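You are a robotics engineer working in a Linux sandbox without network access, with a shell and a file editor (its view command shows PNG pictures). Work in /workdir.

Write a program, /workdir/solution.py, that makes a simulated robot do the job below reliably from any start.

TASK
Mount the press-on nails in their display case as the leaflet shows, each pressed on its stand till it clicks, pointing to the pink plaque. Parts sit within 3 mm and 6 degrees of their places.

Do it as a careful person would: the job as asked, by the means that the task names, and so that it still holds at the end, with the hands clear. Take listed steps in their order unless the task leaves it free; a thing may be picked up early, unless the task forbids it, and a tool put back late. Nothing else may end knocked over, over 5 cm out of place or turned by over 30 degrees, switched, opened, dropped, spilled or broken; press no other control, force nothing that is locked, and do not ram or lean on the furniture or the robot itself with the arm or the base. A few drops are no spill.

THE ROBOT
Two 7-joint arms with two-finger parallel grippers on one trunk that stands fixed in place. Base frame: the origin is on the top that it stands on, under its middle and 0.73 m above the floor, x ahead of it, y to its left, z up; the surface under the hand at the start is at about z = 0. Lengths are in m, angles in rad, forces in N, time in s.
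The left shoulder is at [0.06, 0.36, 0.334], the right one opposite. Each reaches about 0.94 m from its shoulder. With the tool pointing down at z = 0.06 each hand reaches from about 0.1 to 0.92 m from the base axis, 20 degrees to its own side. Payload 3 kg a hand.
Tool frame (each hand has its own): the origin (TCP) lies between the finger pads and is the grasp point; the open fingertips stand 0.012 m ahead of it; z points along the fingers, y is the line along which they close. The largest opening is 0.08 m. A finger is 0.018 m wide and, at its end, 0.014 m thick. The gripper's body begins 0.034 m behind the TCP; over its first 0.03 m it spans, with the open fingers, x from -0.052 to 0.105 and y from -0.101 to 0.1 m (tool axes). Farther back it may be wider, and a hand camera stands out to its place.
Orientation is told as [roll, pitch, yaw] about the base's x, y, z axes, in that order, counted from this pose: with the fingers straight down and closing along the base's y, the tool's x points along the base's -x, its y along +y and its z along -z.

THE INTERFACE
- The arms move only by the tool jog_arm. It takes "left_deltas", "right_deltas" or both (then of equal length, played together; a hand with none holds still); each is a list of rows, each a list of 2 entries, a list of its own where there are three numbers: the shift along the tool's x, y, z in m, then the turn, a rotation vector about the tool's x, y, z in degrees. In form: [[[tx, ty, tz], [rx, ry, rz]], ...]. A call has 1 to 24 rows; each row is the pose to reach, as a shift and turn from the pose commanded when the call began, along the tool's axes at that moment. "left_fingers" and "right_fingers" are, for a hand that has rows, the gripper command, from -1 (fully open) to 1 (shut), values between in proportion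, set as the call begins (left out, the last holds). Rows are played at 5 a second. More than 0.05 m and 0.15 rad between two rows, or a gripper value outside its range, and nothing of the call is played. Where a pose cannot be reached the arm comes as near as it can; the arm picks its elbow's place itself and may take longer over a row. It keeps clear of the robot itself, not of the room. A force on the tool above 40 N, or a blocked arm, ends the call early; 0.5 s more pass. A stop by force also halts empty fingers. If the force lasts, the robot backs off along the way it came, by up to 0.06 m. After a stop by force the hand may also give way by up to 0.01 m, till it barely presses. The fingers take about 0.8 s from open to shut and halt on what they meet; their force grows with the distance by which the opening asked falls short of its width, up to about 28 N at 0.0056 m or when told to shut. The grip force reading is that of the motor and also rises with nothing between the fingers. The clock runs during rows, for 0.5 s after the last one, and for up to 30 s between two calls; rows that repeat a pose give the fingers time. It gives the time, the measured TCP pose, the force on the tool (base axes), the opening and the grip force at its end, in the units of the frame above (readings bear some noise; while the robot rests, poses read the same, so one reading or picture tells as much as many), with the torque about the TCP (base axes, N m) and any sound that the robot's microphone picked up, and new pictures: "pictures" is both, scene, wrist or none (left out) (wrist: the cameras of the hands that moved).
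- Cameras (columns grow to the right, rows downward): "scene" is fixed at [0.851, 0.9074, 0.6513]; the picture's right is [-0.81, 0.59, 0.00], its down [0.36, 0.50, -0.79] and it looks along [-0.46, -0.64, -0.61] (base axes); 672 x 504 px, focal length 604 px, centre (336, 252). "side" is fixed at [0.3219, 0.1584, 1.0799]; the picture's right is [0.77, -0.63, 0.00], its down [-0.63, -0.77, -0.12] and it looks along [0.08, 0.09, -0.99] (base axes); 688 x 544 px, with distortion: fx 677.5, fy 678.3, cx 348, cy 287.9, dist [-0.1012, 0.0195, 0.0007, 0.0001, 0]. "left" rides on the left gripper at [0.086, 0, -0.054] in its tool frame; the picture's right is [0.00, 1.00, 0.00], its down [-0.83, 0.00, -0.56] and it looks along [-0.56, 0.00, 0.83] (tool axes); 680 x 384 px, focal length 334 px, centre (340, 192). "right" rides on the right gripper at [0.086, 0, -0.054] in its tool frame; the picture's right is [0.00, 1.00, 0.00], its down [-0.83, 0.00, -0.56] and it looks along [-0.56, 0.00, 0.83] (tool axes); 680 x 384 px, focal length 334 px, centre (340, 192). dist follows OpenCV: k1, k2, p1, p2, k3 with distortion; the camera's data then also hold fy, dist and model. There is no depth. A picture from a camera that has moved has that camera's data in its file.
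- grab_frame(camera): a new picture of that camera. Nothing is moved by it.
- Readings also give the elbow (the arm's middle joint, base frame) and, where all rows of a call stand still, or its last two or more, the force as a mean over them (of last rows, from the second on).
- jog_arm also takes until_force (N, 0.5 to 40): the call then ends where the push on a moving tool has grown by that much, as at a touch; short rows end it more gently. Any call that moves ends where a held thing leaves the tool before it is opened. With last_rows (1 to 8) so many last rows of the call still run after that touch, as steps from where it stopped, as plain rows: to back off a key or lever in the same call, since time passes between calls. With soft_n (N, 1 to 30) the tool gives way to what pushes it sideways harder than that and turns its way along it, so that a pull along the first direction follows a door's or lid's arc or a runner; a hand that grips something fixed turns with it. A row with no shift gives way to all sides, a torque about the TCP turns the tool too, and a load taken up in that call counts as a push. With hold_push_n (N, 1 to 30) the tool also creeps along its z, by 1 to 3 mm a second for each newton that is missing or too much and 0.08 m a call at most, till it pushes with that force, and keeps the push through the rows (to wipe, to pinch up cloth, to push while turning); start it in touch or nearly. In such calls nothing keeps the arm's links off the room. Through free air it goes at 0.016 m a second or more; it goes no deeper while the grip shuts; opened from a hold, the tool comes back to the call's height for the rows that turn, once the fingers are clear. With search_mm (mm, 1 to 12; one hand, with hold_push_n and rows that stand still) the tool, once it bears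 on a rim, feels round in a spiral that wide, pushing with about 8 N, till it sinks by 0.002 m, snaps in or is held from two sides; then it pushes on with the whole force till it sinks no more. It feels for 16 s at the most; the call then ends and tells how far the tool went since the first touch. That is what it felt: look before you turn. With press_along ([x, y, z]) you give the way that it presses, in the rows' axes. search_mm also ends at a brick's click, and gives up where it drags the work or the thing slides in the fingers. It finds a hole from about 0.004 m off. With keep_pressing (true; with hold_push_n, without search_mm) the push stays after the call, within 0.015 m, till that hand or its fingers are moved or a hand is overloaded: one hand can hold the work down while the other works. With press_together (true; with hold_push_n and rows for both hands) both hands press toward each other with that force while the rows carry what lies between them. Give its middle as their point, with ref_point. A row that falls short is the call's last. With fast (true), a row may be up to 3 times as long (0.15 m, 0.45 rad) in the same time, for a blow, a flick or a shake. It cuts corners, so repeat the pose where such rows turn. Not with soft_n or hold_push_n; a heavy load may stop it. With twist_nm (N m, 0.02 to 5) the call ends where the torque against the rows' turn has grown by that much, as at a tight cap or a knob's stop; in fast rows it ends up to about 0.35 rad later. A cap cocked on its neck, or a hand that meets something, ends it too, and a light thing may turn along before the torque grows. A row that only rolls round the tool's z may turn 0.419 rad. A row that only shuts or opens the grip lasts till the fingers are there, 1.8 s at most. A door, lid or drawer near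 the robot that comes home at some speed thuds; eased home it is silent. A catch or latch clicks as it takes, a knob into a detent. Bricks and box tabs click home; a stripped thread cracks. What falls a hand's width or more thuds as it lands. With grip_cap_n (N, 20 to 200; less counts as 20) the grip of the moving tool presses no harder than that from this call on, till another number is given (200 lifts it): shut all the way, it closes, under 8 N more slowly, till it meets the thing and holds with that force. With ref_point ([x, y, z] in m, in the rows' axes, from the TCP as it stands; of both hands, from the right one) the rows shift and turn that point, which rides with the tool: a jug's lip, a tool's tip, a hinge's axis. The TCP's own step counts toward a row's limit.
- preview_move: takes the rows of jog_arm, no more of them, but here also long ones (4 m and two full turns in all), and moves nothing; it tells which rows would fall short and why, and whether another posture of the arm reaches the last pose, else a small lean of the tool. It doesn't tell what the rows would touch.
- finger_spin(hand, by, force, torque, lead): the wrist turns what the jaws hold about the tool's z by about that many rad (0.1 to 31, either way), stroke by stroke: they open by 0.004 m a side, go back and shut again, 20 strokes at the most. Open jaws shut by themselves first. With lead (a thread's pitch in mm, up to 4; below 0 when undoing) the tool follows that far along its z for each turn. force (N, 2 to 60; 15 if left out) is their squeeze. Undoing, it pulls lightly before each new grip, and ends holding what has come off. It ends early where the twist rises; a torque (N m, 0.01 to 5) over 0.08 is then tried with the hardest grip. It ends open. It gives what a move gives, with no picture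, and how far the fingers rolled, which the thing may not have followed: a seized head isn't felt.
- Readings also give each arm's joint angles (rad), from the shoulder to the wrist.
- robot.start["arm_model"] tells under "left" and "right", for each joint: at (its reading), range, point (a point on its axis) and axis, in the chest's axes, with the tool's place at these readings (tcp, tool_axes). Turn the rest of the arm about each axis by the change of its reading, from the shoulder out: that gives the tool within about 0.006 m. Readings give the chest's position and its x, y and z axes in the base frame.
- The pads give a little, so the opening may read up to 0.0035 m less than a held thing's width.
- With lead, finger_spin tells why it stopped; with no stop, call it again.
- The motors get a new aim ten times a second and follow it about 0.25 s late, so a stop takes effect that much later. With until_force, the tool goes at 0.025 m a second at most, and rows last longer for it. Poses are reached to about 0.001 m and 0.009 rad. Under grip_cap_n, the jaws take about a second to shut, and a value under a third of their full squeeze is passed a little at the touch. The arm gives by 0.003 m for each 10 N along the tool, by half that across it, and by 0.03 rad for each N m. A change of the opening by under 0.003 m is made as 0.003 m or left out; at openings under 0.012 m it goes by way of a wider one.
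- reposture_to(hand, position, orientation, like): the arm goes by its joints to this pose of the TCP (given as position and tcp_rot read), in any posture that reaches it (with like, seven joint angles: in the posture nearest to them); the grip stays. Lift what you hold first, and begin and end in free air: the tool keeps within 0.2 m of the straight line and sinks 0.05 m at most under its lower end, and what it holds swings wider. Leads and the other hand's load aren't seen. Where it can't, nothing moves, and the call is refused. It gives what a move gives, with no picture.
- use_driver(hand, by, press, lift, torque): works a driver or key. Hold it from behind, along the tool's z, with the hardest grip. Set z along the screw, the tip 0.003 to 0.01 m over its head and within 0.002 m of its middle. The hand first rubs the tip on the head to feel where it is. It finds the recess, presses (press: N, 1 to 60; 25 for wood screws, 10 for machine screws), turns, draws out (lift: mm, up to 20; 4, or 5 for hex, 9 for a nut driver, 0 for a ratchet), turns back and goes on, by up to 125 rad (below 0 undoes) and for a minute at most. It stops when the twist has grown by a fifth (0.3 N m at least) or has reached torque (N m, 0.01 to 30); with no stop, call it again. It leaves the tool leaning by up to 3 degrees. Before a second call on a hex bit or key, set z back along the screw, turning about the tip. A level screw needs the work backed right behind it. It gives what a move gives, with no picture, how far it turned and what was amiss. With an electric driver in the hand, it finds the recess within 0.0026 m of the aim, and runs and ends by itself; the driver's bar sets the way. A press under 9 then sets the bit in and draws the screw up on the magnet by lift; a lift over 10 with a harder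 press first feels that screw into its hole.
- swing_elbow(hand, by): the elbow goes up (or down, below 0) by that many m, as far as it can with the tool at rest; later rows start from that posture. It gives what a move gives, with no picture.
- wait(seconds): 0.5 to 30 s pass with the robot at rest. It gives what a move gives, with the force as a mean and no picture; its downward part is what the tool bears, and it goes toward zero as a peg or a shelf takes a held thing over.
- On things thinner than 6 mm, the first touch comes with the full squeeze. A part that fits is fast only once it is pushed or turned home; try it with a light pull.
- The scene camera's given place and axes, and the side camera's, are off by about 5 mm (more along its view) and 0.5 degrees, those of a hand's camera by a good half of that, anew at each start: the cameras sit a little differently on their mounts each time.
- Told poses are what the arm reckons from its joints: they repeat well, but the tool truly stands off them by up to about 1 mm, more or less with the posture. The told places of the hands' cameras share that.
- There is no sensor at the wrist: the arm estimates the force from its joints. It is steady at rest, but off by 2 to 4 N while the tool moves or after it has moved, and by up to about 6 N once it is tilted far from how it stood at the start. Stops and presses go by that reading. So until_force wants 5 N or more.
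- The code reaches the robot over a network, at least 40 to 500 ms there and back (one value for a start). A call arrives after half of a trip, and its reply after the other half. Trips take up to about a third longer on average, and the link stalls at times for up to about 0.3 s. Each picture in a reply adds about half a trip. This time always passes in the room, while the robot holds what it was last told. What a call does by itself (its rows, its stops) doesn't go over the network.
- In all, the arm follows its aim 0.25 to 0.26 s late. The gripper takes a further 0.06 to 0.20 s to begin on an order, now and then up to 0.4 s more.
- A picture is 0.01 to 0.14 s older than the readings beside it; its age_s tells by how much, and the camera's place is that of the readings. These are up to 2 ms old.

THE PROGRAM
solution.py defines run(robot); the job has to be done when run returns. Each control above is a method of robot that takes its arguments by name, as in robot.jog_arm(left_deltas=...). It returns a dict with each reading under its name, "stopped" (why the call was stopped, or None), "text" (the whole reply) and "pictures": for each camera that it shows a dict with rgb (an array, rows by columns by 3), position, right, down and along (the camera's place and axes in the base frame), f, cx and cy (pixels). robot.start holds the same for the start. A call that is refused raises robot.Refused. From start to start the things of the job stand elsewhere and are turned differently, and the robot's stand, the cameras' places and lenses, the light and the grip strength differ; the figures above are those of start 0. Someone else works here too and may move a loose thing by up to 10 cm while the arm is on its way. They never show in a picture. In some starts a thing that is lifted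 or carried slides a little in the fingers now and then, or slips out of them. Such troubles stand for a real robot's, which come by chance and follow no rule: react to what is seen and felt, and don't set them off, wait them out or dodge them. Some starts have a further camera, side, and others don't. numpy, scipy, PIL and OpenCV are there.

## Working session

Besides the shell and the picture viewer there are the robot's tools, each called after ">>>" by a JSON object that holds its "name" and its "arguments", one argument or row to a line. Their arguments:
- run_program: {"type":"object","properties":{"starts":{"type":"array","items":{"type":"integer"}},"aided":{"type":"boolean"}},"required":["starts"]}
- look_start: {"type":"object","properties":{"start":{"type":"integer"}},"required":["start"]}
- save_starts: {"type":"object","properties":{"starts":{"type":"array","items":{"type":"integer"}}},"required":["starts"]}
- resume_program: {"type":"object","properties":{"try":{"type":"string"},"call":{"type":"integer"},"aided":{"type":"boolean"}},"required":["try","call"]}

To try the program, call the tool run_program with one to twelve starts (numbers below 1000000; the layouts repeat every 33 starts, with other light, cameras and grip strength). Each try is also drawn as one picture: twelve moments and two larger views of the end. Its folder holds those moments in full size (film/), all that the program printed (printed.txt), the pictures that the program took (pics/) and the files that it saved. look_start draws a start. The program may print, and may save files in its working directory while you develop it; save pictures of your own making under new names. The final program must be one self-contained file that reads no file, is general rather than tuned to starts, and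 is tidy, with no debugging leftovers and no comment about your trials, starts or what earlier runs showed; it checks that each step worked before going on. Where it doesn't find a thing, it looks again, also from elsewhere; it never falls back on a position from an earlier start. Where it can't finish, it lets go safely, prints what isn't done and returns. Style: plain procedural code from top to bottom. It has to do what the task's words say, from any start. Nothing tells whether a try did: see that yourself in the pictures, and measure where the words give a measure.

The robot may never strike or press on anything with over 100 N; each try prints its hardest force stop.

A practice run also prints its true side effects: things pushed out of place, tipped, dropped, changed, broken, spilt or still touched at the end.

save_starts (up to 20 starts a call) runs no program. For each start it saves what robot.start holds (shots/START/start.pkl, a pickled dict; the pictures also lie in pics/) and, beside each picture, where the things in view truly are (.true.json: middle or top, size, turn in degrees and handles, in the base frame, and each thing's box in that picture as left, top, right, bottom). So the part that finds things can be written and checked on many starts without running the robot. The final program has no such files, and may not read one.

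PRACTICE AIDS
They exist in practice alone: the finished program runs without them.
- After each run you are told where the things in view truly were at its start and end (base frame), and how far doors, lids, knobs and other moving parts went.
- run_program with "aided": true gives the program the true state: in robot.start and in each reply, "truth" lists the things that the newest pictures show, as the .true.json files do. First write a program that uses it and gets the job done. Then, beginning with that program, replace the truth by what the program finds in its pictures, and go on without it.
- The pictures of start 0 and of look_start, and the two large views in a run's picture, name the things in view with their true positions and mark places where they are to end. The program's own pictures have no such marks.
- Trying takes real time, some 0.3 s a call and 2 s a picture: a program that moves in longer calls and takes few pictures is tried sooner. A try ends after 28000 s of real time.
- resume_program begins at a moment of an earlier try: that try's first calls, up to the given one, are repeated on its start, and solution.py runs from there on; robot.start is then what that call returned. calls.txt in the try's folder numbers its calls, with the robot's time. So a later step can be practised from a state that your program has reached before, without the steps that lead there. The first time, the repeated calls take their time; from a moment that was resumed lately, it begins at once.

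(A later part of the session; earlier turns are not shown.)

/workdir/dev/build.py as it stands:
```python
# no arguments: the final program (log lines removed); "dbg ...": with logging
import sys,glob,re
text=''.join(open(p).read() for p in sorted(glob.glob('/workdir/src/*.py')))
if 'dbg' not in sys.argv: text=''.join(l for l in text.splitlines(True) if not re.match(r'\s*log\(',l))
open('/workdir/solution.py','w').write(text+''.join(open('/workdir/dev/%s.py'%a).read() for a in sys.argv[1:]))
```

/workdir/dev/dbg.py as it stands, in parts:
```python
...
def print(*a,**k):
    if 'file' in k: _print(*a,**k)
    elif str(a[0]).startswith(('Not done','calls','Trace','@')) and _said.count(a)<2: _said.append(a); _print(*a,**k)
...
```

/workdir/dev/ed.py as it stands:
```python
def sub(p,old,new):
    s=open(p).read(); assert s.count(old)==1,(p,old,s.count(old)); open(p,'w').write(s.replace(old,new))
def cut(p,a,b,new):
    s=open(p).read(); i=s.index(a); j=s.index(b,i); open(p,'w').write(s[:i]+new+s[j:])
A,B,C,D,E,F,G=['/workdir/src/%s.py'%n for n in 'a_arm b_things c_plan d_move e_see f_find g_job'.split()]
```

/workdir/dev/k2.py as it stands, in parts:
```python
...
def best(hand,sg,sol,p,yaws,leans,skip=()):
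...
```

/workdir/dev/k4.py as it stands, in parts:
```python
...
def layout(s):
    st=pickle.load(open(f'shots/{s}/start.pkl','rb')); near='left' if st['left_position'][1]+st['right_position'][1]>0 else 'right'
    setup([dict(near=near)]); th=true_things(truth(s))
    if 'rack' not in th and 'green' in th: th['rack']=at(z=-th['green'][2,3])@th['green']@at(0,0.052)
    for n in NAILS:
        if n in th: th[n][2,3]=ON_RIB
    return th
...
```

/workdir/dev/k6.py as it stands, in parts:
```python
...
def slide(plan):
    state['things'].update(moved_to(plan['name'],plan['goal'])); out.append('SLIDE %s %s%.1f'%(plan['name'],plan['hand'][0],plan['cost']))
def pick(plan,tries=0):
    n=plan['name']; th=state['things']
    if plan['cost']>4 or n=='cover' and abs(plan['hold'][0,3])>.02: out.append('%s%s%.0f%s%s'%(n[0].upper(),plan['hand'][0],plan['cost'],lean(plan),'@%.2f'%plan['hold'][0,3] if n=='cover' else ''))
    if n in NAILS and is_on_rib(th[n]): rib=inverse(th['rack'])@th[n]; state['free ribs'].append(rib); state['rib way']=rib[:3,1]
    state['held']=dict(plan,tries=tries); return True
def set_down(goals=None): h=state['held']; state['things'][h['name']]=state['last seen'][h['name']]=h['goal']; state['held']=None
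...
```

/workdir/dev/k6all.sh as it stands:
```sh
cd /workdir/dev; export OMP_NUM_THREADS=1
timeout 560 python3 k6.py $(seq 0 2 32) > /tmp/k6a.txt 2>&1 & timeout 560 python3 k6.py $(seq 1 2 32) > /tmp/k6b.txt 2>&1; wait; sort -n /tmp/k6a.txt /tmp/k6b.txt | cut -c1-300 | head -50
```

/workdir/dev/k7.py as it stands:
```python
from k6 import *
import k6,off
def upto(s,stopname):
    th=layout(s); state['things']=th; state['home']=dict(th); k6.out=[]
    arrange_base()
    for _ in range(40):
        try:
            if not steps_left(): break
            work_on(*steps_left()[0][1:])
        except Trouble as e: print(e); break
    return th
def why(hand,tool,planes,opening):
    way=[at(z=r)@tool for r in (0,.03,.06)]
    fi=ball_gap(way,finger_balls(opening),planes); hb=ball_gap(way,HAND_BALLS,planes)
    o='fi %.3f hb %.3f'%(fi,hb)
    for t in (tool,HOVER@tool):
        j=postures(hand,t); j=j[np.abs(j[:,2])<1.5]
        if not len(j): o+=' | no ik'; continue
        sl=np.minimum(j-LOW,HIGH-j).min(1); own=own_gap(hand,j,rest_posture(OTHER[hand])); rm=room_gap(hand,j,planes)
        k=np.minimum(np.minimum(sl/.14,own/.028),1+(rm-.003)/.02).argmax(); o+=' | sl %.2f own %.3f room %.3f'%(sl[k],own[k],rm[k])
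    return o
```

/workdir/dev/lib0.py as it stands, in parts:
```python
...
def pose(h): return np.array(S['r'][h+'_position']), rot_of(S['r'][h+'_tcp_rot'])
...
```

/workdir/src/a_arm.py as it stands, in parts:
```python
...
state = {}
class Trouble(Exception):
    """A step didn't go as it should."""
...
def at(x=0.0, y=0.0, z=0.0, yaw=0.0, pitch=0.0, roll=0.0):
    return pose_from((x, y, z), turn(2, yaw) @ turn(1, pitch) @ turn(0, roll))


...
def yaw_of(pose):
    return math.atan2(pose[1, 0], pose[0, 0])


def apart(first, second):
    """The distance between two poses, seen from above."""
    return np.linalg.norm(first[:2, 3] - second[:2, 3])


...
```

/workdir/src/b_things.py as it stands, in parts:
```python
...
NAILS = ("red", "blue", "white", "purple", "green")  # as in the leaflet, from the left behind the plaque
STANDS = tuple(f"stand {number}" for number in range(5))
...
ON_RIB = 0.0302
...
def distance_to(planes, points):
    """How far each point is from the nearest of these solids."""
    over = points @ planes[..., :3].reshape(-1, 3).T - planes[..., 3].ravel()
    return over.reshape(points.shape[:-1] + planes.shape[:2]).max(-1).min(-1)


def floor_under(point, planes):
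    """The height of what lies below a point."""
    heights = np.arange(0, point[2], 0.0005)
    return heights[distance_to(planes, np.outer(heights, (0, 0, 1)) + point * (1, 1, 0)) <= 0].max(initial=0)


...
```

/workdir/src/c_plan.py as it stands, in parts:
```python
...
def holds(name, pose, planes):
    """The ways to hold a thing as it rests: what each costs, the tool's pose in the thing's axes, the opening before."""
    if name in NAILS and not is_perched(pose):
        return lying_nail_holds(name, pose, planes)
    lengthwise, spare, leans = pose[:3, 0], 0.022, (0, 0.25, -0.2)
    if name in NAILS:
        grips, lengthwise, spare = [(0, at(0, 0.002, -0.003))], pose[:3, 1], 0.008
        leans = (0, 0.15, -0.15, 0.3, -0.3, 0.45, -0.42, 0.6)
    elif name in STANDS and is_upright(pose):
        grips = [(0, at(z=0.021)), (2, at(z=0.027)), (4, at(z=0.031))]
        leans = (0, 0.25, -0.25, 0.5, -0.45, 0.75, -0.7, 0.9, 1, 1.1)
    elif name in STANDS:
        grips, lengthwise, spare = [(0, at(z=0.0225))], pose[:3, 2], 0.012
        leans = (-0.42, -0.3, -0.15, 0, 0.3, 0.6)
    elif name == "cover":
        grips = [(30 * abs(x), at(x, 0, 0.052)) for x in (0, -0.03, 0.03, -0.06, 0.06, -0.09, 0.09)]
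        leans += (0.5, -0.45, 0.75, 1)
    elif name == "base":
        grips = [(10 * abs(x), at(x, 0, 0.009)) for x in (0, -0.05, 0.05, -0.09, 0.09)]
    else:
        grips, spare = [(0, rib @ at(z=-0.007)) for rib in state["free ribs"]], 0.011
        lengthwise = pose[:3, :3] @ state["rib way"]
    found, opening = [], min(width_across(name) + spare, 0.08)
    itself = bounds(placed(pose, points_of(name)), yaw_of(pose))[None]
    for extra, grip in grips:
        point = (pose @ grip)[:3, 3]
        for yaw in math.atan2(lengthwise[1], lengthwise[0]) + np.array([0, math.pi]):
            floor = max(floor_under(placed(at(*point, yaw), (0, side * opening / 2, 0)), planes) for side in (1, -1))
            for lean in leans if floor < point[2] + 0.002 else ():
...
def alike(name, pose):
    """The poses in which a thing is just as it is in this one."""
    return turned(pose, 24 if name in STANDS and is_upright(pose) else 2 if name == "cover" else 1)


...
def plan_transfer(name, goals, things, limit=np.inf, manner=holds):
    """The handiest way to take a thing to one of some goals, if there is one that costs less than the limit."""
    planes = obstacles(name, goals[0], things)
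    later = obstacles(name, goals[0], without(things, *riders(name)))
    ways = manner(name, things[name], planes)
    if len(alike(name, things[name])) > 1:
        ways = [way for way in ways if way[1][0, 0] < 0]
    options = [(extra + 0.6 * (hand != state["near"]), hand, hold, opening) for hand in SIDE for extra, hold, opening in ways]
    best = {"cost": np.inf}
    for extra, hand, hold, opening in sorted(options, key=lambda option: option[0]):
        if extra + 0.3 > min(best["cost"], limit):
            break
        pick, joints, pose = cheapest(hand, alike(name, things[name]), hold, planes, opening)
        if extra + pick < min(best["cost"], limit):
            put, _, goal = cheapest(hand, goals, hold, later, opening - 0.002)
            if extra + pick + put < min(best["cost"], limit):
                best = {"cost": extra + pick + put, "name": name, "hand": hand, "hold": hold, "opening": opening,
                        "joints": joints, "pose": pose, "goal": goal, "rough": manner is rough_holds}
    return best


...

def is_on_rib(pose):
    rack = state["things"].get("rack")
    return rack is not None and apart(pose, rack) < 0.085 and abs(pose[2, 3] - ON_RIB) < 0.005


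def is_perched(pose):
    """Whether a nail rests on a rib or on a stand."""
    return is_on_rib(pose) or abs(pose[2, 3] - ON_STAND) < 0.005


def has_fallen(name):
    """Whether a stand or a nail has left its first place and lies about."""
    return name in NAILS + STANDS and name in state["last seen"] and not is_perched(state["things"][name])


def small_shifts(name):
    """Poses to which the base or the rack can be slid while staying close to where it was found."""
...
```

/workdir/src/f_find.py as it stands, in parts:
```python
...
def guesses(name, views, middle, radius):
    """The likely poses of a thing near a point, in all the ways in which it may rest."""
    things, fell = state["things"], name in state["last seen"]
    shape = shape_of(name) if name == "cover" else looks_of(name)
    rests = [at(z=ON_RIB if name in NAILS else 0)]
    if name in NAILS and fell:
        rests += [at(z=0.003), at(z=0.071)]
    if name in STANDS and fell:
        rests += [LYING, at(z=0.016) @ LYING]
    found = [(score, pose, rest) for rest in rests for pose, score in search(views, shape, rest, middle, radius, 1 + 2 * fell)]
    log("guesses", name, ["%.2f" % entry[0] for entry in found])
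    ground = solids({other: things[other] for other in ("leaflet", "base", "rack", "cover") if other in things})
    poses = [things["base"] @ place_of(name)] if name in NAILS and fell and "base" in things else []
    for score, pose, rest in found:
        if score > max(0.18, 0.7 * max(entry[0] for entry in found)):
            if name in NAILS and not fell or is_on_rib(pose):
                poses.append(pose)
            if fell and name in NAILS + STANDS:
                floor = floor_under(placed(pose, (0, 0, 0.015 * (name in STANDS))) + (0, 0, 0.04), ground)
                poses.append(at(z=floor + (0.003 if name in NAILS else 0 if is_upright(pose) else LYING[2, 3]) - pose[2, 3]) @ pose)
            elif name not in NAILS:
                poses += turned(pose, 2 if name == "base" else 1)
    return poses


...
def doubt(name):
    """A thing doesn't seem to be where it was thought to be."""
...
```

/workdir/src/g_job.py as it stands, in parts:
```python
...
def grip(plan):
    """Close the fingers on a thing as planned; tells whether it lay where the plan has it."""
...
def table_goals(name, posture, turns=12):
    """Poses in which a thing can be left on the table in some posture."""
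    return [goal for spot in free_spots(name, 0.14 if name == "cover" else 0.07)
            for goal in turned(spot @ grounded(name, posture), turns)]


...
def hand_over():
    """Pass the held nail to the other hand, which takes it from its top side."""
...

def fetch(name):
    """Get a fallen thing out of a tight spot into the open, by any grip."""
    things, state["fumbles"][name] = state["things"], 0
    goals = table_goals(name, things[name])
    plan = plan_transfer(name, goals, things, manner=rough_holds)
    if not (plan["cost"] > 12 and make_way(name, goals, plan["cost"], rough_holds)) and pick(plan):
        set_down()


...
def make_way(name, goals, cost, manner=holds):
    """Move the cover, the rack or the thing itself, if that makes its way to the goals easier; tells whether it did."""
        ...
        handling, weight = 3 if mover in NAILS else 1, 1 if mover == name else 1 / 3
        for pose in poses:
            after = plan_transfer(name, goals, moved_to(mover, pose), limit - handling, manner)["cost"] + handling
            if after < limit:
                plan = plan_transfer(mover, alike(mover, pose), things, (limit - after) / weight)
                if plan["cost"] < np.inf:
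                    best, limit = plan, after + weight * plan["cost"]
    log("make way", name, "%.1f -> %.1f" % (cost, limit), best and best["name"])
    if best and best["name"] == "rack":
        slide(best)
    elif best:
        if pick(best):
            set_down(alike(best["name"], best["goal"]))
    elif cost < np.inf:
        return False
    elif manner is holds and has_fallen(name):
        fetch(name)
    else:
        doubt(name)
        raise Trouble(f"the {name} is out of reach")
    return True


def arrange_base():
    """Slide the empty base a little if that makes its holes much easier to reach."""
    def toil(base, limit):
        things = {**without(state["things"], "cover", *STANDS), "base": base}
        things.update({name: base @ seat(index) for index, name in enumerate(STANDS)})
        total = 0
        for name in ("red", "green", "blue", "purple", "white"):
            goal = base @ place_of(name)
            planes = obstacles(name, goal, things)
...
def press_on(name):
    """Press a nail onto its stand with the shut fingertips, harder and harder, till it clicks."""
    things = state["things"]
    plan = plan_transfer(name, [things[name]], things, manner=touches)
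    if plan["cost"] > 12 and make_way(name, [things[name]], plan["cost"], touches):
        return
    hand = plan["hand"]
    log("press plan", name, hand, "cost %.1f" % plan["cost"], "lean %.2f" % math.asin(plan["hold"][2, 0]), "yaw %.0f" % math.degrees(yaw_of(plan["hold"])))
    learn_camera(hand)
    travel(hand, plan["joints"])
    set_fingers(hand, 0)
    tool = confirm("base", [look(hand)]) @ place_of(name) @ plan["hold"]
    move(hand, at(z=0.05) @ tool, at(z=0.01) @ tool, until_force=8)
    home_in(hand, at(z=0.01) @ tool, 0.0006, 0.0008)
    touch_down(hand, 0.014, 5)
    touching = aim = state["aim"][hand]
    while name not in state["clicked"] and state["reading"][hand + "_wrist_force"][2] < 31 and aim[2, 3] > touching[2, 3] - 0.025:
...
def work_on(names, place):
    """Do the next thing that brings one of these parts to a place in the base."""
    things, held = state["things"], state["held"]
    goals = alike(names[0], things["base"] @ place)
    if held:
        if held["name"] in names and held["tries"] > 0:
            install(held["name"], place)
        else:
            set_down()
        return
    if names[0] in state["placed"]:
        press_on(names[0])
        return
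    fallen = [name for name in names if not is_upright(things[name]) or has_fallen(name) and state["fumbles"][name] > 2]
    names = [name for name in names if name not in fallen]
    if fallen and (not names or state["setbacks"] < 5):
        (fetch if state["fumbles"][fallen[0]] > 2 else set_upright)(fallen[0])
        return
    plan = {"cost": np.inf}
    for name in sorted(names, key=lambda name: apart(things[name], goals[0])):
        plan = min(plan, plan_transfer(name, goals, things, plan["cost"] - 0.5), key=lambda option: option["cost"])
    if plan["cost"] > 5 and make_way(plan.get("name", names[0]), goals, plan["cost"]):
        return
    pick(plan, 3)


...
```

```bash
cd /workdir/dev && cat > /tmp/e4.py <<'EOF'
from ed import *
cut(C,'def is_on_rib(','def is_perched','''def is_on_rib(pose):
    return abs(pose[2, 3] - ON_RIB) < 0.004


''')
sub(F,'if name in NAILS and not fell or is_on_rib(pose):','if is_on_rib(pose) and (not fell or "rack" in things and apart(pose, things["rack"]) < 0.085):')
EOF
PYTHONPATH=. python3 /tmp/e4.py; export OMP_NUM_THREADS=1; (timeout 500 python3 k6.py 4 0 | cut -c1-500) & python3 - <<'EOF'
from k7 import *
import k6
off.log=lambda *a,**k:print(*a)
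th=layout(28); state['things']=th; state['home']=dict(th)
print({n:np.r_[th[n][:2,3],yaw_of(th[n])].round(3).tolist() for n in th})
print(len(small_shifts('base')))
arrange_base()
print(plan_transfer('base',[th['base']],th)['cost'])
EOF
wait; grep -n "base awk\|base then\|plan base\|make way" ../runs/040_start1018/log.txt | head
```

```text
{'base': [0.191, 0.25, 0.82], 'stand 0': [0.353, 0.456, -1.763], 'stand 1': [0.426, 0.378, -2.845], 'stand 2': [0.256, 0.163, 2.688], 'stand 3': [0.57, 0.443, 2.199], 'stand 4': [0.336, 0.323, 2.845], 'cover': [0.526, 0.195, 0.768], 'red': [0.216, -0.055, -2.583], 'blue': [0.115, -0.012, -2.583], 'white': [0.185, 0.028, 0.559], 'purple': [0.181, -0.082, 0.559], 'green': [0.149, 0.009, -2.583], 'leaflet': [0.601, 0.01, -2.513], 'rack': [0.177, -0.035, -2.583]}
39
base awkwardness 28.5
base then 23.5 False
13.630692384724467
4 l SLIDE base l5.1 Sl4/-0.45 Sl5/0.90 <stand 0 6.8 -> 4.0 stand 0> press r 6/-0.10 <blue inf -> 5.0 rack> SLIDE rack r2.3 press b 6/-0.10 <white inf -> 18.7 white> Wr12/-0.30 Wr4 press w 6 press p 7/-0.10 press g 12/-0.25 47s
0 l SLIDE base r1.5 press r 8/-0.10 Br4/0.30 <white inf -> 3.6 rack> SLIDE rack r1.1 20s
69:# base awkwardness 31.0
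70:# base then 25.0 True
71:# plan base right cost 4.4 lean 0.25
530:# make way blue inf -> 5.1 rack
697:# make way white inf -> 30.0 None
699:# make way white inf -> 30.0 None
701:# make way white inf -> 30.0 None
704:# make way white inf -> 30.0 None
763:# make way purple inf -> 30.0 None
805:# make way purple inf -> 30.0 None
```

```bash
cd /workdir/dev && cat > /tmp/e5.py <<'EOF'
from ed import *
sub(C,'''    best = {"cost": np.inf}
''','''    best = {"cost": np.inf, "name": name}
''')
sub(C,'''for x in (0, -0.05, 0.05, -0.09, 0.09)]
''','''for x in (0, -0.05, 0.05, -0.09, 0.09)]
        leans += (0.5, -0.45)
''')
cut(G,'def fetch(name):','    if name in NAILS:\n        hand_over()',
'''def is_ready(plan, goals, bearable, manner=holds):
    """Whether a plan is to be carried out now; if it costs more than is bearable, something else is done first."""
    if plan["cost"] > bearable and make_way(plan["name"], goals, plan["cost"], manner):
        return False
    if plan["cost"] == np.inf:
        state["fumbles"][plan["name"]] += 3
        raise Trouble(f"the {plan['name']} is out of reach")
    return True


def fetch(name):
    """Get a thing out of a tight spot into the open; one that has fallen, by any grip."""
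    things, state["fumbles"][name] = state["things"], 0
    goals, manner = table_goals(name, things[name]), rough_holds if has_fallen(name) else holds
    plan = plan_transfer(name, goals, things, manner=manner)
    if plan["cost"] > 12 and make_way(name, goals, plan["cost"], manner):
        return
    if plan["cost"] == np.inf:
        doubt(name)
        raise Trouble(f"the {name} is out of reach")
    if pick(plan):
        set_down()


def take(plan, goals, tries):
    """Pick a thing up as planned or, if that is awkward, do what makes it easier; tells whether it is in the hand."""
    if plan["cost"] > (5 if tries else 9) and make_way(plan["name"], goals, plan["cost"]):
        return False
    if plan["cost"] == np.inf:
        fetch(plan["name"])
        return False
    return pick(plan, tries)


def set_upright(name):
    """Turn a fallen nail over between the hands, or raise a fallen stand so far that it tips onto its foot when let go."""
    goals = table_goals(name, at(pitch=0.42) if name in STANDS else state["things"][name])
    if not take(plan_transfer(name, goals, state["things"]), goals, 0):
        return
''')
cut(G,'def is_ready(','def fetch(','')
cut(G,'''    if best and best["name"] == "rack":''','def arrange_base',
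'''    if best and best["name"] == "rack":
        slide(best)
    elif best and pick(best):
        set_down(alike(best["name"], best["goal"]))
    return best is not None


''')
sub(G,'''    plan = {"cost": np.inf}
''','''    plan = {"cost": np.inf, "name": names[0]}
''')
sub(G,'''    if plan["cost"] > 5 and make_way(plan.get("name", names[0]), goals, plan["cost"]):
        return
    pick(plan, 3)
''','''    take(plan, goals, 3)
''')
sub(G,'''touches):
        return
''','''touches):
        return
    if plan["cost"] == np.inf:
        raise Trouble(f"the {name} nail is out of reach")
''')
EOF
PYTHONPATH=. python3 /tmp/e5.py; export OMP_NUM_THREADS=1; (timeout 500 python3 k6.py 28 3 20 23 | cut -c1-500) & python3 -m cProfile -s cumtime k6.py 26 | cut -c1-200 | head -32; wait
```

```text
28 l Rr5 <blue inf -> 1.7 rack> SLIDE rack l0.3 <blue inf -> 10.9 blue> Br7/-0.15 press b 6/-0.10 press w 10/-0.25 press p 10/-0.25 <green 7.2 -> 3.4 rack> SLIDE rack l0.1 press g 9/-0.25 Cr6/-0.45@-0.09 56s
3 l SLIDE base l2.5 Rr4/0.30 press r 12/-0.25 <blue 9.9 -> 4.7 rack> SLIDE rack l0.3 press b 16/0.45 press w 12/0.25 press p 11/0.25 press g 4 Cl3/-0.45@-0.03 28s
20 l SLIDE base l4.9 press r 9/-0.25 press b 6/-0.10 press w 3 press p 3 press g 3 21s
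23 l SLIDE base r2.3 press r 17/0.45 press b 11/0.25 press w 4 25s
26 r SLIDE base l8.9 <stand 3 10.4 -> 9.5 cover> Sl8/1.00 Rr5/0.45 press r 7/-0.10 Br5/-0.42 <white 5.1 -> 3.2 rack> SLIDE rack r0.3 <purple 16.2 -> 3.1 rack> SLIDE rack r0.5 Gr5/0.45 173s
         64985006 function calls (64761321 primitive calls) in 173.290 seconds

   Ordered by: cumulative time

   ncalls  tottime  percall  cumtime  percall filename:lineno(function)
    424/1    0.003    0.000  173.291  173.291 {built-in method builtins.exec}
        1    0.001    0.001  173.291  173.291 k6.py:1(<module>)
      369    0.076    0.000  170.018    0.461 c_plan.py:172(plan_transfer)
255753/47127    0.290    0.000  169.511    0.004 {built-in method builtins.min}
   105409    1.041    0.000  169.040    0.002 c_plan.py:53(reach)
    11900    0.013    0.000  166.870    0.014 c_plan.py:161(cheapest)
   115325    0.298    0.000  166.755    0.001 c_plan.py:163(<genexpr>)
       30    0.001    0.000  164.832    5.494 g_job.py:338(work_on)
       14    0.000    0.000  146.293   10.449 g_job.py:150(take)
        4    0.004    0.001  146.293   36.573 g_job.py:182(make_way)
    94740    1.645    0.000  109.146    0.001 c_plan.py:43(usable_postures)
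    64949    2.774    0.000  101.666    0.002 c_plan.py:32(awkwardness)
   697890    7.516    0.000   60.949    0.000 b_things.py:137(distance_to)
    64949    0.505    0.000   60.043    0.001 c_plan.py:19(room_gap)
  2912259   56.617    0.000   56.617    0.000 {method 'reduce' of 'numpy.ufunc' objects}
   730899    0.285    0.000   48.657    0.000 {method 'max' of 'numpy.ndarray' objects}
   730899    0.177    0.000   48.372    0.000 _methods.py:41(_amax)
    64949    0.735    0.000   38.535    0.001 a_arm.py:185(own_gap)
    94740   14.485    0.000   29.708    0.000 a_arm.py:131(postures)
   194847   12.813    0.000   25.950    0.000 a_arm.py:169(arm_balls)
   129898   17.000    0.000   19.979    0.000 a_arm.py:178(gaps)
  3712358   14.668    0.000   17.869    0.000 a_arm.py:20(turn)
   255523    7.797    0.000   16.748    0.000 a_arm.py:119(link_frames)
   212154    0.123    0.000   15.341    0.000 c_plan.py:14(ball_gap)
   841560    1.161    0.000   15.020    0.000 c_plan.py:16(<genexpr>)
    15169    2.141    0.000   12.445    0.001 a_arm.py:158(lowered)
```

```bash
cd /workdir/dev && cat > /tmp/e6.py <<'EOF'
from ed import *
cut(B,'    over = points @ planes','def floor_under',
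'''    sides = planes.swapaxes(0, 1)
    over = sides[..., :3] @ points.reshape(-1, 3).T - sides[..., 3:]
    return over.max(0).min(0).reshape(points.shape[:-1])


''')
EOF
PYTHONPATH=. python3 /tmp/e6.py; export OMP_NUM_THREADS=1; python3 k6.py 16 10| cut -c1-300; cd ..; python3 dev/build.py dbg
```

```text
16 r Sl14/1.10 11s
10 l 4s
```

>>> {"name": "run_program", "arguments": {
  "starts": [330,333,334,338,339,345,346,350,353,356,358,361],
  "aided": true
}}

```text
start 330: the program ran to its end; ended at 776 s after 427 calls; force stops 0; side effects: none; picture: runs/044_start330/film.png
truly, at the start (base frame, m): nail display base middle [0.269, 0.308, 0.011], turned -54.0 degrees; nail stand middle [0.462, 0.322, 0.023], turned -122.0 degrees; nail stand middle [0.359, 0.427, 0.023], turned 34.0 degrees; nail stand middle [0.542, 0.377, 0.023], turned -155.0 degrees; nail stand middle [0.61, 0.488, 0.023], turned 155.0 degrees; nail stand middle [0.391, 0.106, 0.023], turned -98.0 degrees; clear cover middle [0.47, 0.231, 0.034], turned -138.0 degrees; red nail tip middle [0.136, 0.153, 0.03], turned -137.0 degrees; blue nail tip middle [0.029, 0.176, 0.03], turned -137.0 degrees; white nail tip middle [0.09, 0.229, 0.03], turned 43.0 degrees; purple nail tip middle [0.107, 0.12, 0.03], turned 43.0 degrees; green nail tip middle [0.059, 0.204, 0.031], turned -137.0 degrees; leaflet middle [0.703, 0.091, 0.133], turned -146.0 degrees
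truly, at the end (base frame, m): nail display base middle [0.297, 0.281, 0.011], turned -78.0 degrees; nail stand middle [0.297, 0.281, 0.037], turned -4.0 degrees; nail stand middle [0.281, 0.355, 0.037], turned 121.0 degrees; nail stand middle [0.306, 0.244, 0.037], turned 117.0 degrees; nail stand middle [0.313, 0.206, 0.037], turned 107.0 degrees; nail stand middle [0.289, 0.318, 0.037], turned -56.0 degrees; clear cover middle [0.297, 0.28, 0.048], turned -78.0 degrees; red nail tip middle [0.28, 0.355, 0.058], turned -78.0 degrees; blue nail tip middle [0.288, 0.318, 0.058], turned -78.0 degrees; white nail tip middle [0.296, 0.281, 0.058], turned -78.0 degrees; purple nail tip middle [0.304, 0.243, 0.058], turned -78.0 degrees; green nail tip middle [0.311, 0.206, 0.058], turned -77.0 degrees; nail drying block middle [0.123, 0.137, 0.016], turned -161.0 degrees
calls 427 pics 84 real 970 cpu 67

start 333: the program ran to its end; ended at 709 s after 416 calls; force stops 0; side effects: none; picture: runs/044_start333/film.png
truly, at the start (base frame, m): nail display base middle [0.263, 0.443, 0.011], turned 43.0 degrees; nail stand middle [0.625, 0.204, 0.023], turned 169.0 degrees; nail stand middle [0.48, 0.279, 0.023], turned 24.0 degrees; nail stand middle [0.586, 0.389, 0.023], turned -71.0 degrees; nail stand middle [0.537, 0.266, 0.023], turned -172.0 degrees; nail stand middle [0.42, -0.014, 0.023], turned 147.0 degrees; clear cover middle [0.265, 0.145, 0.034], turned 146.0 degrees; red nail tip middle [0.265, -0.063, 0.03], turned -151.0 degrees; blue nail tip middle [0.167, -0.014, 0.03], turned -151.0 degrees; white nail tip middle [0.239, 0.021, 0.03], turned 29.0 degrees; purple nail tip middle [0.228, -0.087, 0.03], turned 29.0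 degrees; green nail tip middle [0.202, 0.005, 0.031], turned -151.0 degrees; leaflet middle [0.649, 0.005, 0.133], turned -136.0 degrees
truly, at the end (base frame, m): nail display base middle [0.295, 0.444, 0.011], turned 63.0 degrees; nail stand middle [0.312, 0.478, 0.037], turned 51.0 degrees; nail stand middle [0.261, 0.377, 0.037], turned 162.0 degrees; nail stand middle [0.295, 0.444, 0.037], turned -84.0 degrees; nail stand middle [0.279, 0.411, 0.037], turned 134.0 degrees; nail stand middle [0.329, 0.512, 0.037], turned -105.0 degrees; clear cover middle [0.295, 0.445, 0.048], turned -117.0 degrees; red nail tip middle [0.262, 0.376, 0.058], turned 63.0 degrees; blue nail tip middle [0.28, 0.41, 0.058], turned 64.0 degrees; white nail tip middle [0.297, 0.443, 0.058], turned 64.0 degrees; purple nail tip middle [0.313, 0.478, 0.058], turned 64.0 degrees; green nail tip middle [0.33, 0.511, 0.058], turned 63.0 degrees; nail polish bottle middle [0.23, -0.506, 0.037], turned -149.0 degrees; nail drying block middle [0.268, -0.039, 0.016], turned -164.0 degrees; nail polish bottle middle [0.173, -0.612, 0.037], turned -128.0 degrees
calls 416 pics 84 real 910 cpu 75

start 334: the program ran to its end; ended at 1723 s after 857 calls; force stops 0; side effects: none; picture: runs/044_start334/film.png
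truly, at the start (base frame, m): nail display base middle [0.256, 0.371, 0.011], turned -159.0 degrees; nail stand middle [0.59, 0.503, 0.023], turned 64.0 degrees; nail stand middle [0.448, 0.463, 0.023], turned 168.0 degrees; nail stand middle [0.397, 0.274, 0.023], turned -176.0 degrees; nail stand middle [0.374, 0.538, 0.023], turned 99.0 degrees; nail stand middle [0.466, 0.353, 0.023], turned -157.0 degrees; clear cover middle [0.538, 0.247, 0.034], turned 25.0 degrees; red nail tip middle [0.141, 0.185, 0.03], turned -103.0 degrees; blue nail tip middle [0.04, 0.145, 0.03], turned -103.0 degrees; white nail tip middle [0.061, 0.222, 0.03], turned 77.0 degrees; purple nail tip middle [0.135, 0.141, 0.03], turned 77.0 degrees; green nail tip middle [0.049, 0.184, 0.031], turned -103.0 degrees; leaflet middle [0.696, 0.098, 0.133], turned -139.0 degrees
truly, at the end (base frame, m): nail display base middle [0.281, 0.343, 0.011], turned -148.0 degrees; nail stand middle [0.221, 0.315, 0.038], turned 167.0 degrees; nail stand middle [0.28, 0.343, 0.037], turned 168.0 degrees; nail stand middle [0.345, 0.383, 0.037], turned -10.0 degrees; nail stand middle [0.249, 0.323, 0.037], turned -156.0 degrees; nail stand middle [0.313, 0.364, 0.037], turned -179.0 degrees; clear cover middle [0.538, 0.247, 0.034], turned 25.0 degrees; red nail tip middle [0.344, 0.385, 0.058], turned -148.0 degrees; blue nail tip middle [0.312, 0.365, 0.058], turned -152.0 degrees; white nail tip middle [0.28, 0.345, 0.058], turned -151.0 degrees; purple nail tip middle [0.248, 0.325, 0.058], turned -147.0 degrees; green nail tip middle [0.157, 0.216, 0.003], turned 105.0 degrees; nail drying block middle [0.129, 0.143, 0.016], turned -91.0 degrees
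Not done: green nail, cover
calls 857 pics 191 real 1802 cpu 170

start 338: the program ran to its end; ended at 896 s after 454 calls; force stops 0; side effects: none; picture: runs/044_start338/film.png
truly, at the start (base frame, m): nail display base middle [0.36, -0.245, 0.011], turned 134.0 degrees; nail stand middle [0.182, -0.271, 0.023], turned -33.0 degrees; nail stand middle [0.114, -0.247, 0.023], turned 135.0 degrees; nail stand middle [0.34, -0.408, 0.023], turned -157.0 degrees; nail stand middle [0.274, -0.302, 0.023], turned 112.0 degrees; nail stand middle [0.438, -0.08, 0.023], turned -60.0 degrees; clear cover middle [0.427, -0.158, 0.034], turned -44.0 degrees; red nail tip middle [0.565, -0.339, 0.03], turned -36.0 degrees; blue nail tip middle [0.563, -0.449, 0.03], turned -36.0 degrees; white nail tip middle [0.5, -0.399, 0.03], turned 144.0 degrees; purple nail tip middle [0.603, -0.362, 0.03], turned 144.0 degrees; green nail tip middle [0.531, -0.425, 0.031], turned -36.0 degrees; leaflet middle [0.588, 0.096, 0.133], turned -42.0 degrees; nail drying block middle [0.561, -0.383, 0.016], turned -36.0 degrees
truly, at the end (base frame, m): nail display base middle [0.36, -0.245, 0.011], turned 134.0 degrees; nail stand middle [0.334, -0.219, 0.037], turned 72.0 degrees; nail stand middle [0.307, -0.191, 0.037], turned 145.0 degrees; nail stand middle [0.36, -0.246, 0.037], turned -67.0 degrees; nail stand middle [0.413, -0.3, 0.037], turned 171.0 degrees; nail stand middle [0.387, -0.273, 0.037], turned 75.0 degrees; clear cover middle [0.36, -0.245, 0.048], turned 134.0 degrees; red nail tip middle [0.414, -0.299, 0.058], turned 134.0 degrees; blue nail tip middle [0.388, -0.272, 0.058], turned 135.0 degrees; white nail tip middle [0.361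, -0.245, 0.058], turned 134.0 degrees; purple nail tip middle [0.335, -0.217, 0.058], turned 134.0 degrees; green nail tip middle [0.309, -0.19, 0.058], turned 135.0 degrees; nail drying block middle [0.561, -0.383, 0.016], turned -36.0 degrees; leaflet middle [0.588, 0.096, 0.133], turned -42.0 degrees
calls 454 pics 96 real 1081 cpu 157

start 339: the program ran to its end; ended at 747 s after 384 calls; force stops 0; side effects: none; picture: runs/044_start339/film.png
truly, at the start (base frame, m): nail display base middle [0.325, -0.249, 0.011], turned -44.0 degrees; nail stand middle [0.233, -0.089, 0.023], turned 157.0 degrees; nail stand middle [0.079, -0.046, 0.023], turned -63.0 degrees; nail stand middle [0.293, -0.423, 0.023], turned -162.0 degrees; nail stand middle [0.384, -0.191, 0.023], turned 81.0 degrees; nail stand middle [0.352, -0.106, 0.023], turned 143.0 degrees; clear cover middle [0.153, -0.266, 0.034], turned -56.0 degrees; red nail tip middle [0.504, -0.326, 0.03], turned -43.0 degrees; blue nail tip middle [0.487, -0.434, 0.03], turned -43.0 degrees; white nail tip middle [0.431, -0.377, 0.03], turned 137.0 degrees; purple nail tip middle [0.538, -0.353, 0.03], turned 137.0 degrees; green nail tip middle [0.458, -0.407, 0.031], turned -43.0 degrees; leaflet middle [0.65, -0.076, 0.133], turned -44.0 degrees; nail drying block middle [0.494, -0.369, 0.016], turned -43.0 degrees; nail polish bottle middle [1.036, -0.301, 0.037], turned -59.0 degrees
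truly, at the end (base frame, m): nail display base middle [0.325, -0.249, 0.011], turned -44.0 degrees; nail stand middle [0.325, -0.25, 0.037], turned -157.0 degrees; nail stand middle [0.379, -0.302, 0.037], turned 13.0 degrees; nail stand middle [0.353, -0.276, 0.037], turned 168.0 degrees; nail stand middle [0.271, -0.196, 0.037], turned 51.0 degrees; nail stand middle [0.298, -0.223, 0.037], turned -96.0 degrees; clear cover middle [0.325, -0.249, 0.048], turned -44.0 degrees; red nail tip middle [0.27, -0.197, 0.058], turned -44.0 degrees; blue nail tip middle [0.297, -0.224, 0.058], turned -44.0 degrees; white nail tip middle [0.324, -0.251, 0.058], turned -44.0 degrees; purple nail tip middle [0.351, -0.277, 0.058], turned -45.0 degrees; green nail tip middle [0.378, -0.304, 0.058], turned -44.0 degrees; nail drying block middle [0.494, -0.369, 0.016], turned -43.0 degrees; leaflet middle [0.65, -0.076, 0.133], turned -44.0 degrees
calls 384 pics 80 real 877 cpu 55

start 345: the program ran to its end; ended at 966 s after 534 calls; force stops 0; side effects: none; picture: runs/044_start345/film.png
truly, at the start (base frame, m): nail display base middle [0.365, -0.272, 0.011], turned 24.0 degrees; nail stand middle [0.202, -0.326, 0.023], turned -154.0 degrees; nail stand middle [0.205, -0.083, 0.023], turned -158.0 degrees; nail stand middle [0.512, -0.201, 0.023], turned -75.0 degrees; nail stand middle [0.153, -0.167, 0.023], turned -20.0 degrees; nail stand middle [0.124, -0.237, 0.023], turned -74.0 degrees; clear cover middle [0.304, -0.118, 0.034], turned 56.0 degrees; red nail tip middle [0.575, -0.303, 0.03], turned -35.0 degrees; blue nail tip middle [0.574, -0.413, 0.03], turned -35.0 degrees; white nail tip middle [0.511, -0.364, 0.03],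 turned 145.0 degrees; purple nail tip middle [0.613, -0.326, 0.03], turned 145.0 degrees; green nail tip middle [0.542, -0.39, 0.031], turned -35.0 degrees; leaflet middle [0.579, 0.036, 0.133], turned -36.0 degrees; nail drying block middle [0.571, -0.347, 0.016], turned -35.0 degrees
truly, at the end (base frame, m): nail display base middle [0.365, -0.272, 0.011], turned 24.0 degrees; nail stand middle [0.4, -0.257, 0.037], turned 170.0 degrees; nail stand middle [0.365, -0.272, 0.037], turned 125.0 degrees; nail stand middle [0.33, -0.288, 0.037], turned -65.0 degrees; nail stand middle [0.296, -0.304, 0.037], turned -150.0 degrees; nail stand middle [0.435, -0.241, 0.037], turned -141.0 degrees; clear cover middle [0.365, -0.272, 0.048], turned 24.0 degrees; red nail tip middle [0.297, -0.306, 0.058], turned 20.0 degrees; blue nail tip middle [0.331, -0.29, 0.058], turned 24.0 degrees; white nail tip middle [0.366, -0.274, 0.058], turned 25.0 degrees; purple nail tip middle [0.401, -0.259, 0.058], turned 21.0 degrees; green nail tip middle [0.436, -0.243, 0.058], turned 30.0 degrees; nail drying block middle [0.571, -0.347, 0.016], turned -35.0 degrees; nail polish bottle middle [0.371, 0.414, 0.037], turned -41.0 degrees; nail polish bottle middle [0.265, 0.47, 0.037], turned -37.0 degrees; leaflet middle [0.579, 0.036, 0.133], turned -36.0 degrees
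calls 534 pics 121 real 1087 cpu 96

start 346: the program ran to its end; ended at 841 s after 460 calls; force stops 0; side effects: none; picture: runs/044_start346/film.png
truly, at the start (base frame, m): nail display base middle [0.363, -0.196, 0.011], turned -127.0 degrees; nail stand middle [0.22, -0.172, 0.023], turned -147.0 degrees; nail stand middle [0.311, -0.107, 0.023], turned -79.0 degrees; nail stand middle [0.123, -0.06, 0.023], turned 92.0 degrees; nail stand middle [0.169, -0.324, 0.023], turned 39.0 degrees; nail stand middle [0.092, -0.114, 0.023], turned -102.0 degrees; clear cover middle [0.588, -0.258, 0.034], turned -41.0 degrees; red nail tip middle [0.475, -0.438, 0.03], turned -59.0 degrees; blue nail tip middle [0.429, -0.537, 0.03], turned -59.0 degrees; white nail tip middle [0.391, -0.467, 0.03], turned 121.0 degrees; purple nail tip middle [0.5, -0.474, 0.03], turned 121.0 degrees; green nail tip middle [0.409, -0.503, 0.031], turned -59.0 degrees; leaflet middle [0.618, 0.033, 0.133], turned -54.0 degrees; nail drying block middle [0.453, -0.476, 0.016], turned -59.0 degrees
truly, at the end (base frame, m): nail display base middle [0.363, -0.196, 0.011], turned -127.0 degrees; nail stand middle [0.386, -0.165, 0.037], turned 131.0 degrees; nail stand middle [0.409, -0.135, 0.037], turned 19.0 degrees; nail stand middle [0.363, -0.196, 0.037], turned -65.0 degrees; nail stand middle [0.317, -0.257, 0.037], turned 168.0 degrees; nail stand middle [0.34, -0.225, 0.037], turned 41.0 degrees; clear cover middle [0.363, -0.196, 0.048], turned 53.0 degrees; red nail tip middle [0.408, -0.134, 0.058], turned -127.0 degrees; blue nail tip middle [0.385, -0.164, 0.058], turned -128.0 degrees; white nail tip middle [0.361, -0.195, 0.058],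 turned -127.0 degrees; purple nail tip middle [0.339, -0.224, 0.058], turned -123.0 degrees; green nail tip middle [0.316, -0.256, 0.058], turned -125.0 degrees; nail polish bottle middle [0.371, 0.414, 0.037], turned -41.0 degrees; nail polish bottle middle [0.265, 0.47, 0.037], turned -37.0 degrees; nail drying block middle [0.453, -0.476, 0.016], turned -59.0 degrees; leaflet middle [0.618, 0.033, 0.133], turned -54.0 degrees
calls 460 pics 103 real 953 cpu 67

start 350: the program ran to its end; ended at 1242 s after 746 calls; force stops 1, the hardest at 40 N; side effects: none; picture: runs/044_start350/film.png
truly, at the start (base frame, m): nail display base middle [0.249, 0.347, 0.011], turned 36.0 degrees; nail stand middle [0.34, 0.467, 0.023], turned -6.0 degrees; nail stand middle [0.239, 0.49, 0.023], turned -158.0 degrees; nail stand middle [0.382, 0.44, 0.023], turned -6.0 degrees; nail stand middle [0.48, 0.453, 0.023], turned -95.0 degrees; nail stand middle [0.393, 0.189, 0.023], turned 150.0 degrees; clear cover middle [0.503, 0.214, 0.034], turned -52.0 degrees; red nail tip middle [0.245, 0.024, 0.03], turned -166.0 degrees; blue nail tip middle [0.163, 0.097, 0.03], turned -166.0 degrees; white nail tip middle [0.242, 0.112, 0.03], turned 14.0 degrees; purple nail tip middle [0.203, 0.01, 0.03], turned 14.0 degrees; green nail tip middle [0.202, 0.106, 0.031], turned -166.0 degrees; leaflet middle [0.623, -0.01, 0.133], turned -133.0 degrees
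truly, at the end (base frame, m): nail display base middle [0.273, 0.32, 0.011], turned 33.0 degrees; nail stand middle [0.304, 0.341, 0.037], turned 29.0 degrees; nail stand middle [0.241, 0.3, 0.037], turned 156.0 degrees; nail stand middle [0.272, 0.321, 0.037], turned 88.0 degrees; nail stand middle [0.336, 0.363, 0.037], turned -76.0 degrees; nail stand middle [0.209, 0.279, 0.037], turned -146.0 degrees; clear cover middle [0.503, 0.214, 0.034], turned -52.0 degrees; red nail tip middle [0.21, 0.277, 0.058], turned 33.0 degrees; blue nail tip middle [0.382, 0.029, 0.003], turned -174.0 degrees; white nail tip middle [0.242, 0.112, 0.03], turned 14.0 degrees; purple nail tip middle [0.203, 0.01, 0.03], turned 14.0 degrees; green nail tip middle [0.202, 0.106, 0.031], turned -166.0 degrees; nail drying block middle [0.214, 0.056, 0.016], turned -166.0 degrees; leaflet middle [0.623, -0.01, 0.133], turned -133.0 degrees
Not done: blue nail, white nail, purple nail, green nail, cover
calls 746 pics 149 real 1415 cpu 96

start 353: the program ran to its end; ended at 950 s after 549 calls; force stops 0; side effects: none; picture: runs/044_start353/film.png
truly, at the start (base frame, m): nail display base middle [0.288, 0.355, 0.011], turned -25.0 degrees; nail stand middle [0.423, 0.45, 0.023], turned 83.0 degrees; nail stand middle [0.479, 0.431, 0.023], turned 16.0 degrees; nail stand middle [0.454, 0.35, 0.023], turned -22.0 degrees; nail stand middle [0.609, 0.431, 0.023], turned -50.0 degrees; nail stand middle [0.505, 0.546, 0.023], turned -39.0 degrees; clear cover middle [0.602, 0.24, 0.034], turned 66.0 degrees; red nail tip middle [0.344, 0.033, 0.03], turned -107.0 degrees; blue nail tip middle [0.24, 0.0, 0.03], turned -107.0 degrees; white nail tip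 middle [0.266, 0.075, 0.03], turned 73.0 degrees; purple nail tip middle [0.334, -0.01, 0.03], turned 73.0 degrees; green nail tip middle [0.251, 0.038, 0.031], turned -107.0 degrees; leaflet middle [0.704, 0.043, 0.133], turned -136.0 degrees; nail drying block middle [0.301, 0.023, 0.016], turned -107.0 degrees
truly, at the end (base frame, m): nail display base middle [0.323, 0.355, 0.011], turned -44.0 degrees; nail stand middle [0.323, 0.355, 0.037], turned 39.0 degrees; nail stand middle [0.295, 0.382, 0.037], turned 32.0 degrees; nail stand middle [0.269, 0.408, 0.037], turned 24.0 degrees; nail stand middle [0.378, 0.303, 0.037], turned -124.0 degrees; nail stand middle [0.35, 0.329, 0.037], turned -101.0 degrees; clear cover middle [0.322, 0.355, 0.048], turned -44.0 degrees; red nail tip middle [0.267, 0.406, 0.058], turned -44.0 degrees; blue nail tip middle [0.294, 0.38, 0.058], turned -42.0 degrees; white nail tip middle [0.322, 0.353, 0.058], turned -45.0 degrees; purple nail tip middle [0.349, 0.328, 0.058], turned -44.0 degrees; green nail tip middle [0.376, 0.301, 0.058], turned -44.0 degrees; nail polish bottle middle [0.301, -0.435, 0.037], turned -149.0 degrees; nail drying block middle [0.301, 0.023, 0.016], turned -107.0 degrees; nail polish bottle middle [0.244, -0.541, 0.037], turned -128.0 degrees
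calls 549 pics 102 real 1204 cpu 85

start 356: the program ran to its end; ended at 1494 s after 811 calls; force stops 0; side effects: none; picture: runs/044_start356/film.png
truly, at the start (base frame, m): nail display base middle [0.244, -0.321, 0.011], turned 144.0 degrees; nail stand middle [0.083, -0.156, 0.023], turned 10.0 degrees; nail stand middle [0.362, 0.014, 0.023], turned 136.0 degrees; nail stand middle [0.364, -0.327, 0.023], turned 43.0 degrees; nail stand middle [0.1, -0.242, 0.023], turned 38.0 degrees; nail stand middle [0.3, 0.023, 0.023], turned -117.0 degrees; clear cover middle [0.383, -0.202, 0.034], turned -24.0 degrees; red nail tip middle [0.474, -0.349, 0.03], turned -44.0 degrees; blue nail tip middle [0.456, -0.457, 0.03], turned -44.0 degrees; white nail tip middle [0.401, -0.399, 0.03], turned 136.0 degrees; purple nail tip middle [0.508, -0.377, 0.03], turned 136.0 degrees; green nail tip middle [0.427, -0.429, 0.031], turned -44.0 degrees; leaflet middle [0.7, -0.028, 0.133], turned -43.0 degrees; nail drying block middle [0.463, -0.392, 0.016], turned -44.0 degrees
truly, at the end (base frame, m): nail display base middle [0.274, -0.292, 0.011], turned 120.0 degrees; nail stand middle [0.255, -0.259, 0.037], turned -154.0 degrees; nail stand middle [0.293, -0.325, 0.037], turned -73.0 degrees; nail stand middle [0.312, -0.358, 0.037], turned 87.0 degrees; nail stand middle [0.236, -0.226, 0.037], turned 53.0 degrees; nail stand middle [0.274, -0.292, 0.037], turned 116.0 degrees; clear cover middle [0.273, -0.292, 0.048], turned 120.0 degrees; red nail tip middle [0.313, -0.357, 0.058], turned 119.0 degrees; blue nail tip middle [0.294, -0.325, 0.058], turned 118.0 degrees; white nail tip middle [0.276, -0.291, 0.058], turned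 120.0 degrees; purple nail tip middle [0.256, -0.259, 0.058], turned 120.0 degrees; green nail tip middle [0.238, -0.226, 0.058], turned 116.0 degrees; nail drying block middle [0.503, -0.392, 0.016], turned -20.0 degrees
calls 811 pics 167 real 1657 cpu 186

start 358: the program ran to its end; ended at 956 s after 540 calls; force stops 0; side effects: none; picture: runs/044_start358/film.png
truly, at the start (base frame, m): nail display base middle [0.191, 0.25, 0.011], turned 47.0 degrees; nail stand middle [0.353, 0.456, 0.023], turned -101.0 degrees; nail stand middle [0.426, 0.378, 0.023], turned -163.0 degrees; nail stand middle [0.256, 0.163, 0.023], turned 154.0 degrees; nail stand middle [0.57, 0.443, 0.023], turned 126.0 degrees; nail stand middle [0.336, 0.323, 0.023], turned 163.0 degrees; clear cover middle [0.526, 0.195, 0.034], turned 44.0 degrees; red nail tip middle [0.216, -0.055, 0.03], turned -148.0 degrees; blue nail tip middle [0.115, -0.012, 0.03], turned -148.0 degrees; white nail tip middle [0.185, 0.028, 0.03], turned 32.0 degrees; purple nail tip middle [0.181, -0.082, 0.03], turned 32.0 degrees; green nail tip middle [0.149, 0.009, 0.031], turned -148.0 degrees; leaflet middle [0.601, 0.01, 0.133], turned -144.0 degrees; nail polish bottle middle [0.909, 0.194, 0.037], turned -131.0 degrees
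truly, at the end (base frame, m): nail display base middle [0.192, 0.251, 0.011], turned 48.0 degrees; nail stand middle [0.217, 0.279, 0.037], turned 7.0 degrees; nail stand middle [0.191, 0.251, 0.037], turned -54.0 degrees; nail stand middle [0.14, 0.195, 0.037], turned -174.0 degrees; nail stand middle [0.243, 0.307, 0.037], turned 83.0 degrees; nail stand middle [0.166, 0.223, 0.037], turned -89.0 degrees; clear cover middle [0.192, 0.251, 0.048], turned 48.0 degrees; red nail tip middle [0.142, 0.194, 0.058], turned 47.0 degrees; blue nail tip middle [0.167, 0.222, 0.058], turned 50.0 degrees; white nail tip middle [0.192, 0.249, 0.058], turned 46.0 degrees; purple nail tip middle [0.219, 0.278, 0.058], turned 45.0 degrees; green nail tip middle [0.244, 0.306, 0.058], turned 46.0 degrees; nail drying block middle [0.217, -0.036, 0.016], turned -171.0 degrees
calls 540 pics 116 real 1123 cpu 110

start 361: the program ran to its end; ended at 922 s after 534 calls; force stops 0; side effects: none; picture: runs/044_start361/film.png
truly, at the start (base frame, m): nail display base middle [0.269, -0.315, 0.011], turned -127.0 degrees; nail stand middle [0.207, -0.168, 0.023], turned -12.0 degrees; nail stand middle [0.12, -0.089, 0.023], turned -46.0 degrees; nail stand middle [0.131, -0.201, 0.023], turned -78.0 degrees; nail stand middle [0.196, -0.254, 0.023], turned 153.0 degrees; nail stand middle [0.334, -0.122, 0.023], turned -155.0 degrees; clear cover middle [0.444, -0.108, 0.034], turned 145.0 degrees; red nail tip middle [0.503, -0.427, 0.03], turned -70.0 degrees; blue nail tip middle [0.439, -0.516, 0.03], turned -70.0 degrees; white nail tip middle [0.416, -0.44, 0.03], turned 110.0 degrees; purple nail tip middle [0.521, -0.468, 0.03], turned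 110.0 degrees; green nail tip middle [0.426, -0.478, 0.031], turned -70.0 degrees; leaflet middle [0.573, 0.124, 0.133], turned -50.0 degrees; nail drying block middle [0.475, -0.461, 0.016], turned -70.0 degrees
truly, at the end (base frame, m): nail display base middle [0.305, -0.316, 0.011], turned -106.0 degrees; nail stand middle [0.326, -0.243, 0.037], turned -13.0 degrees; nail stand middle [0.315, -0.279, 0.037], turned 74.0 degrees; nail stand middle [0.305, -0.315, 0.037], turned -63.0 degrees; nail stand middle [0.295, -0.352, 0.037], turned 152.0 degrees; nail stand middle [0.285, -0.389, 0.037], turned 55.0 degrees; clear cover middle [0.444, -0.108, 0.034], turned 145.0 degrees; red nail tip middle [0.324, -0.242, 0.058], turned -105.0 degrees; blue nail tip middle [0.314, -0.279, 0.058], turned -106.0 degrees; white nail tip middle [0.303, -0.315, 0.058], turned -105.0 degrees; purple nail tip middle [0.293, -0.352, 0.058], turned -106.0 degrees; green nail tip middle [0.337, -0.371, 0.003], turned -155.0 degrees; nail drying block middle [0.475, -0.461, 0.016], turned -70.0 degrees; nail polish bottle middle [0.371, 0.414, 0.037], turned -41.0 degrees; nail polish bottle middle [0.265, 0.47, 0.037], turned -37.0 degrees; skin lotion bottle middle [0.208, 0.576, 0.07], turned -59.0 degrees
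Not done: green nail, cover
calls 534 pics 127 real 1089 cpu 99
```

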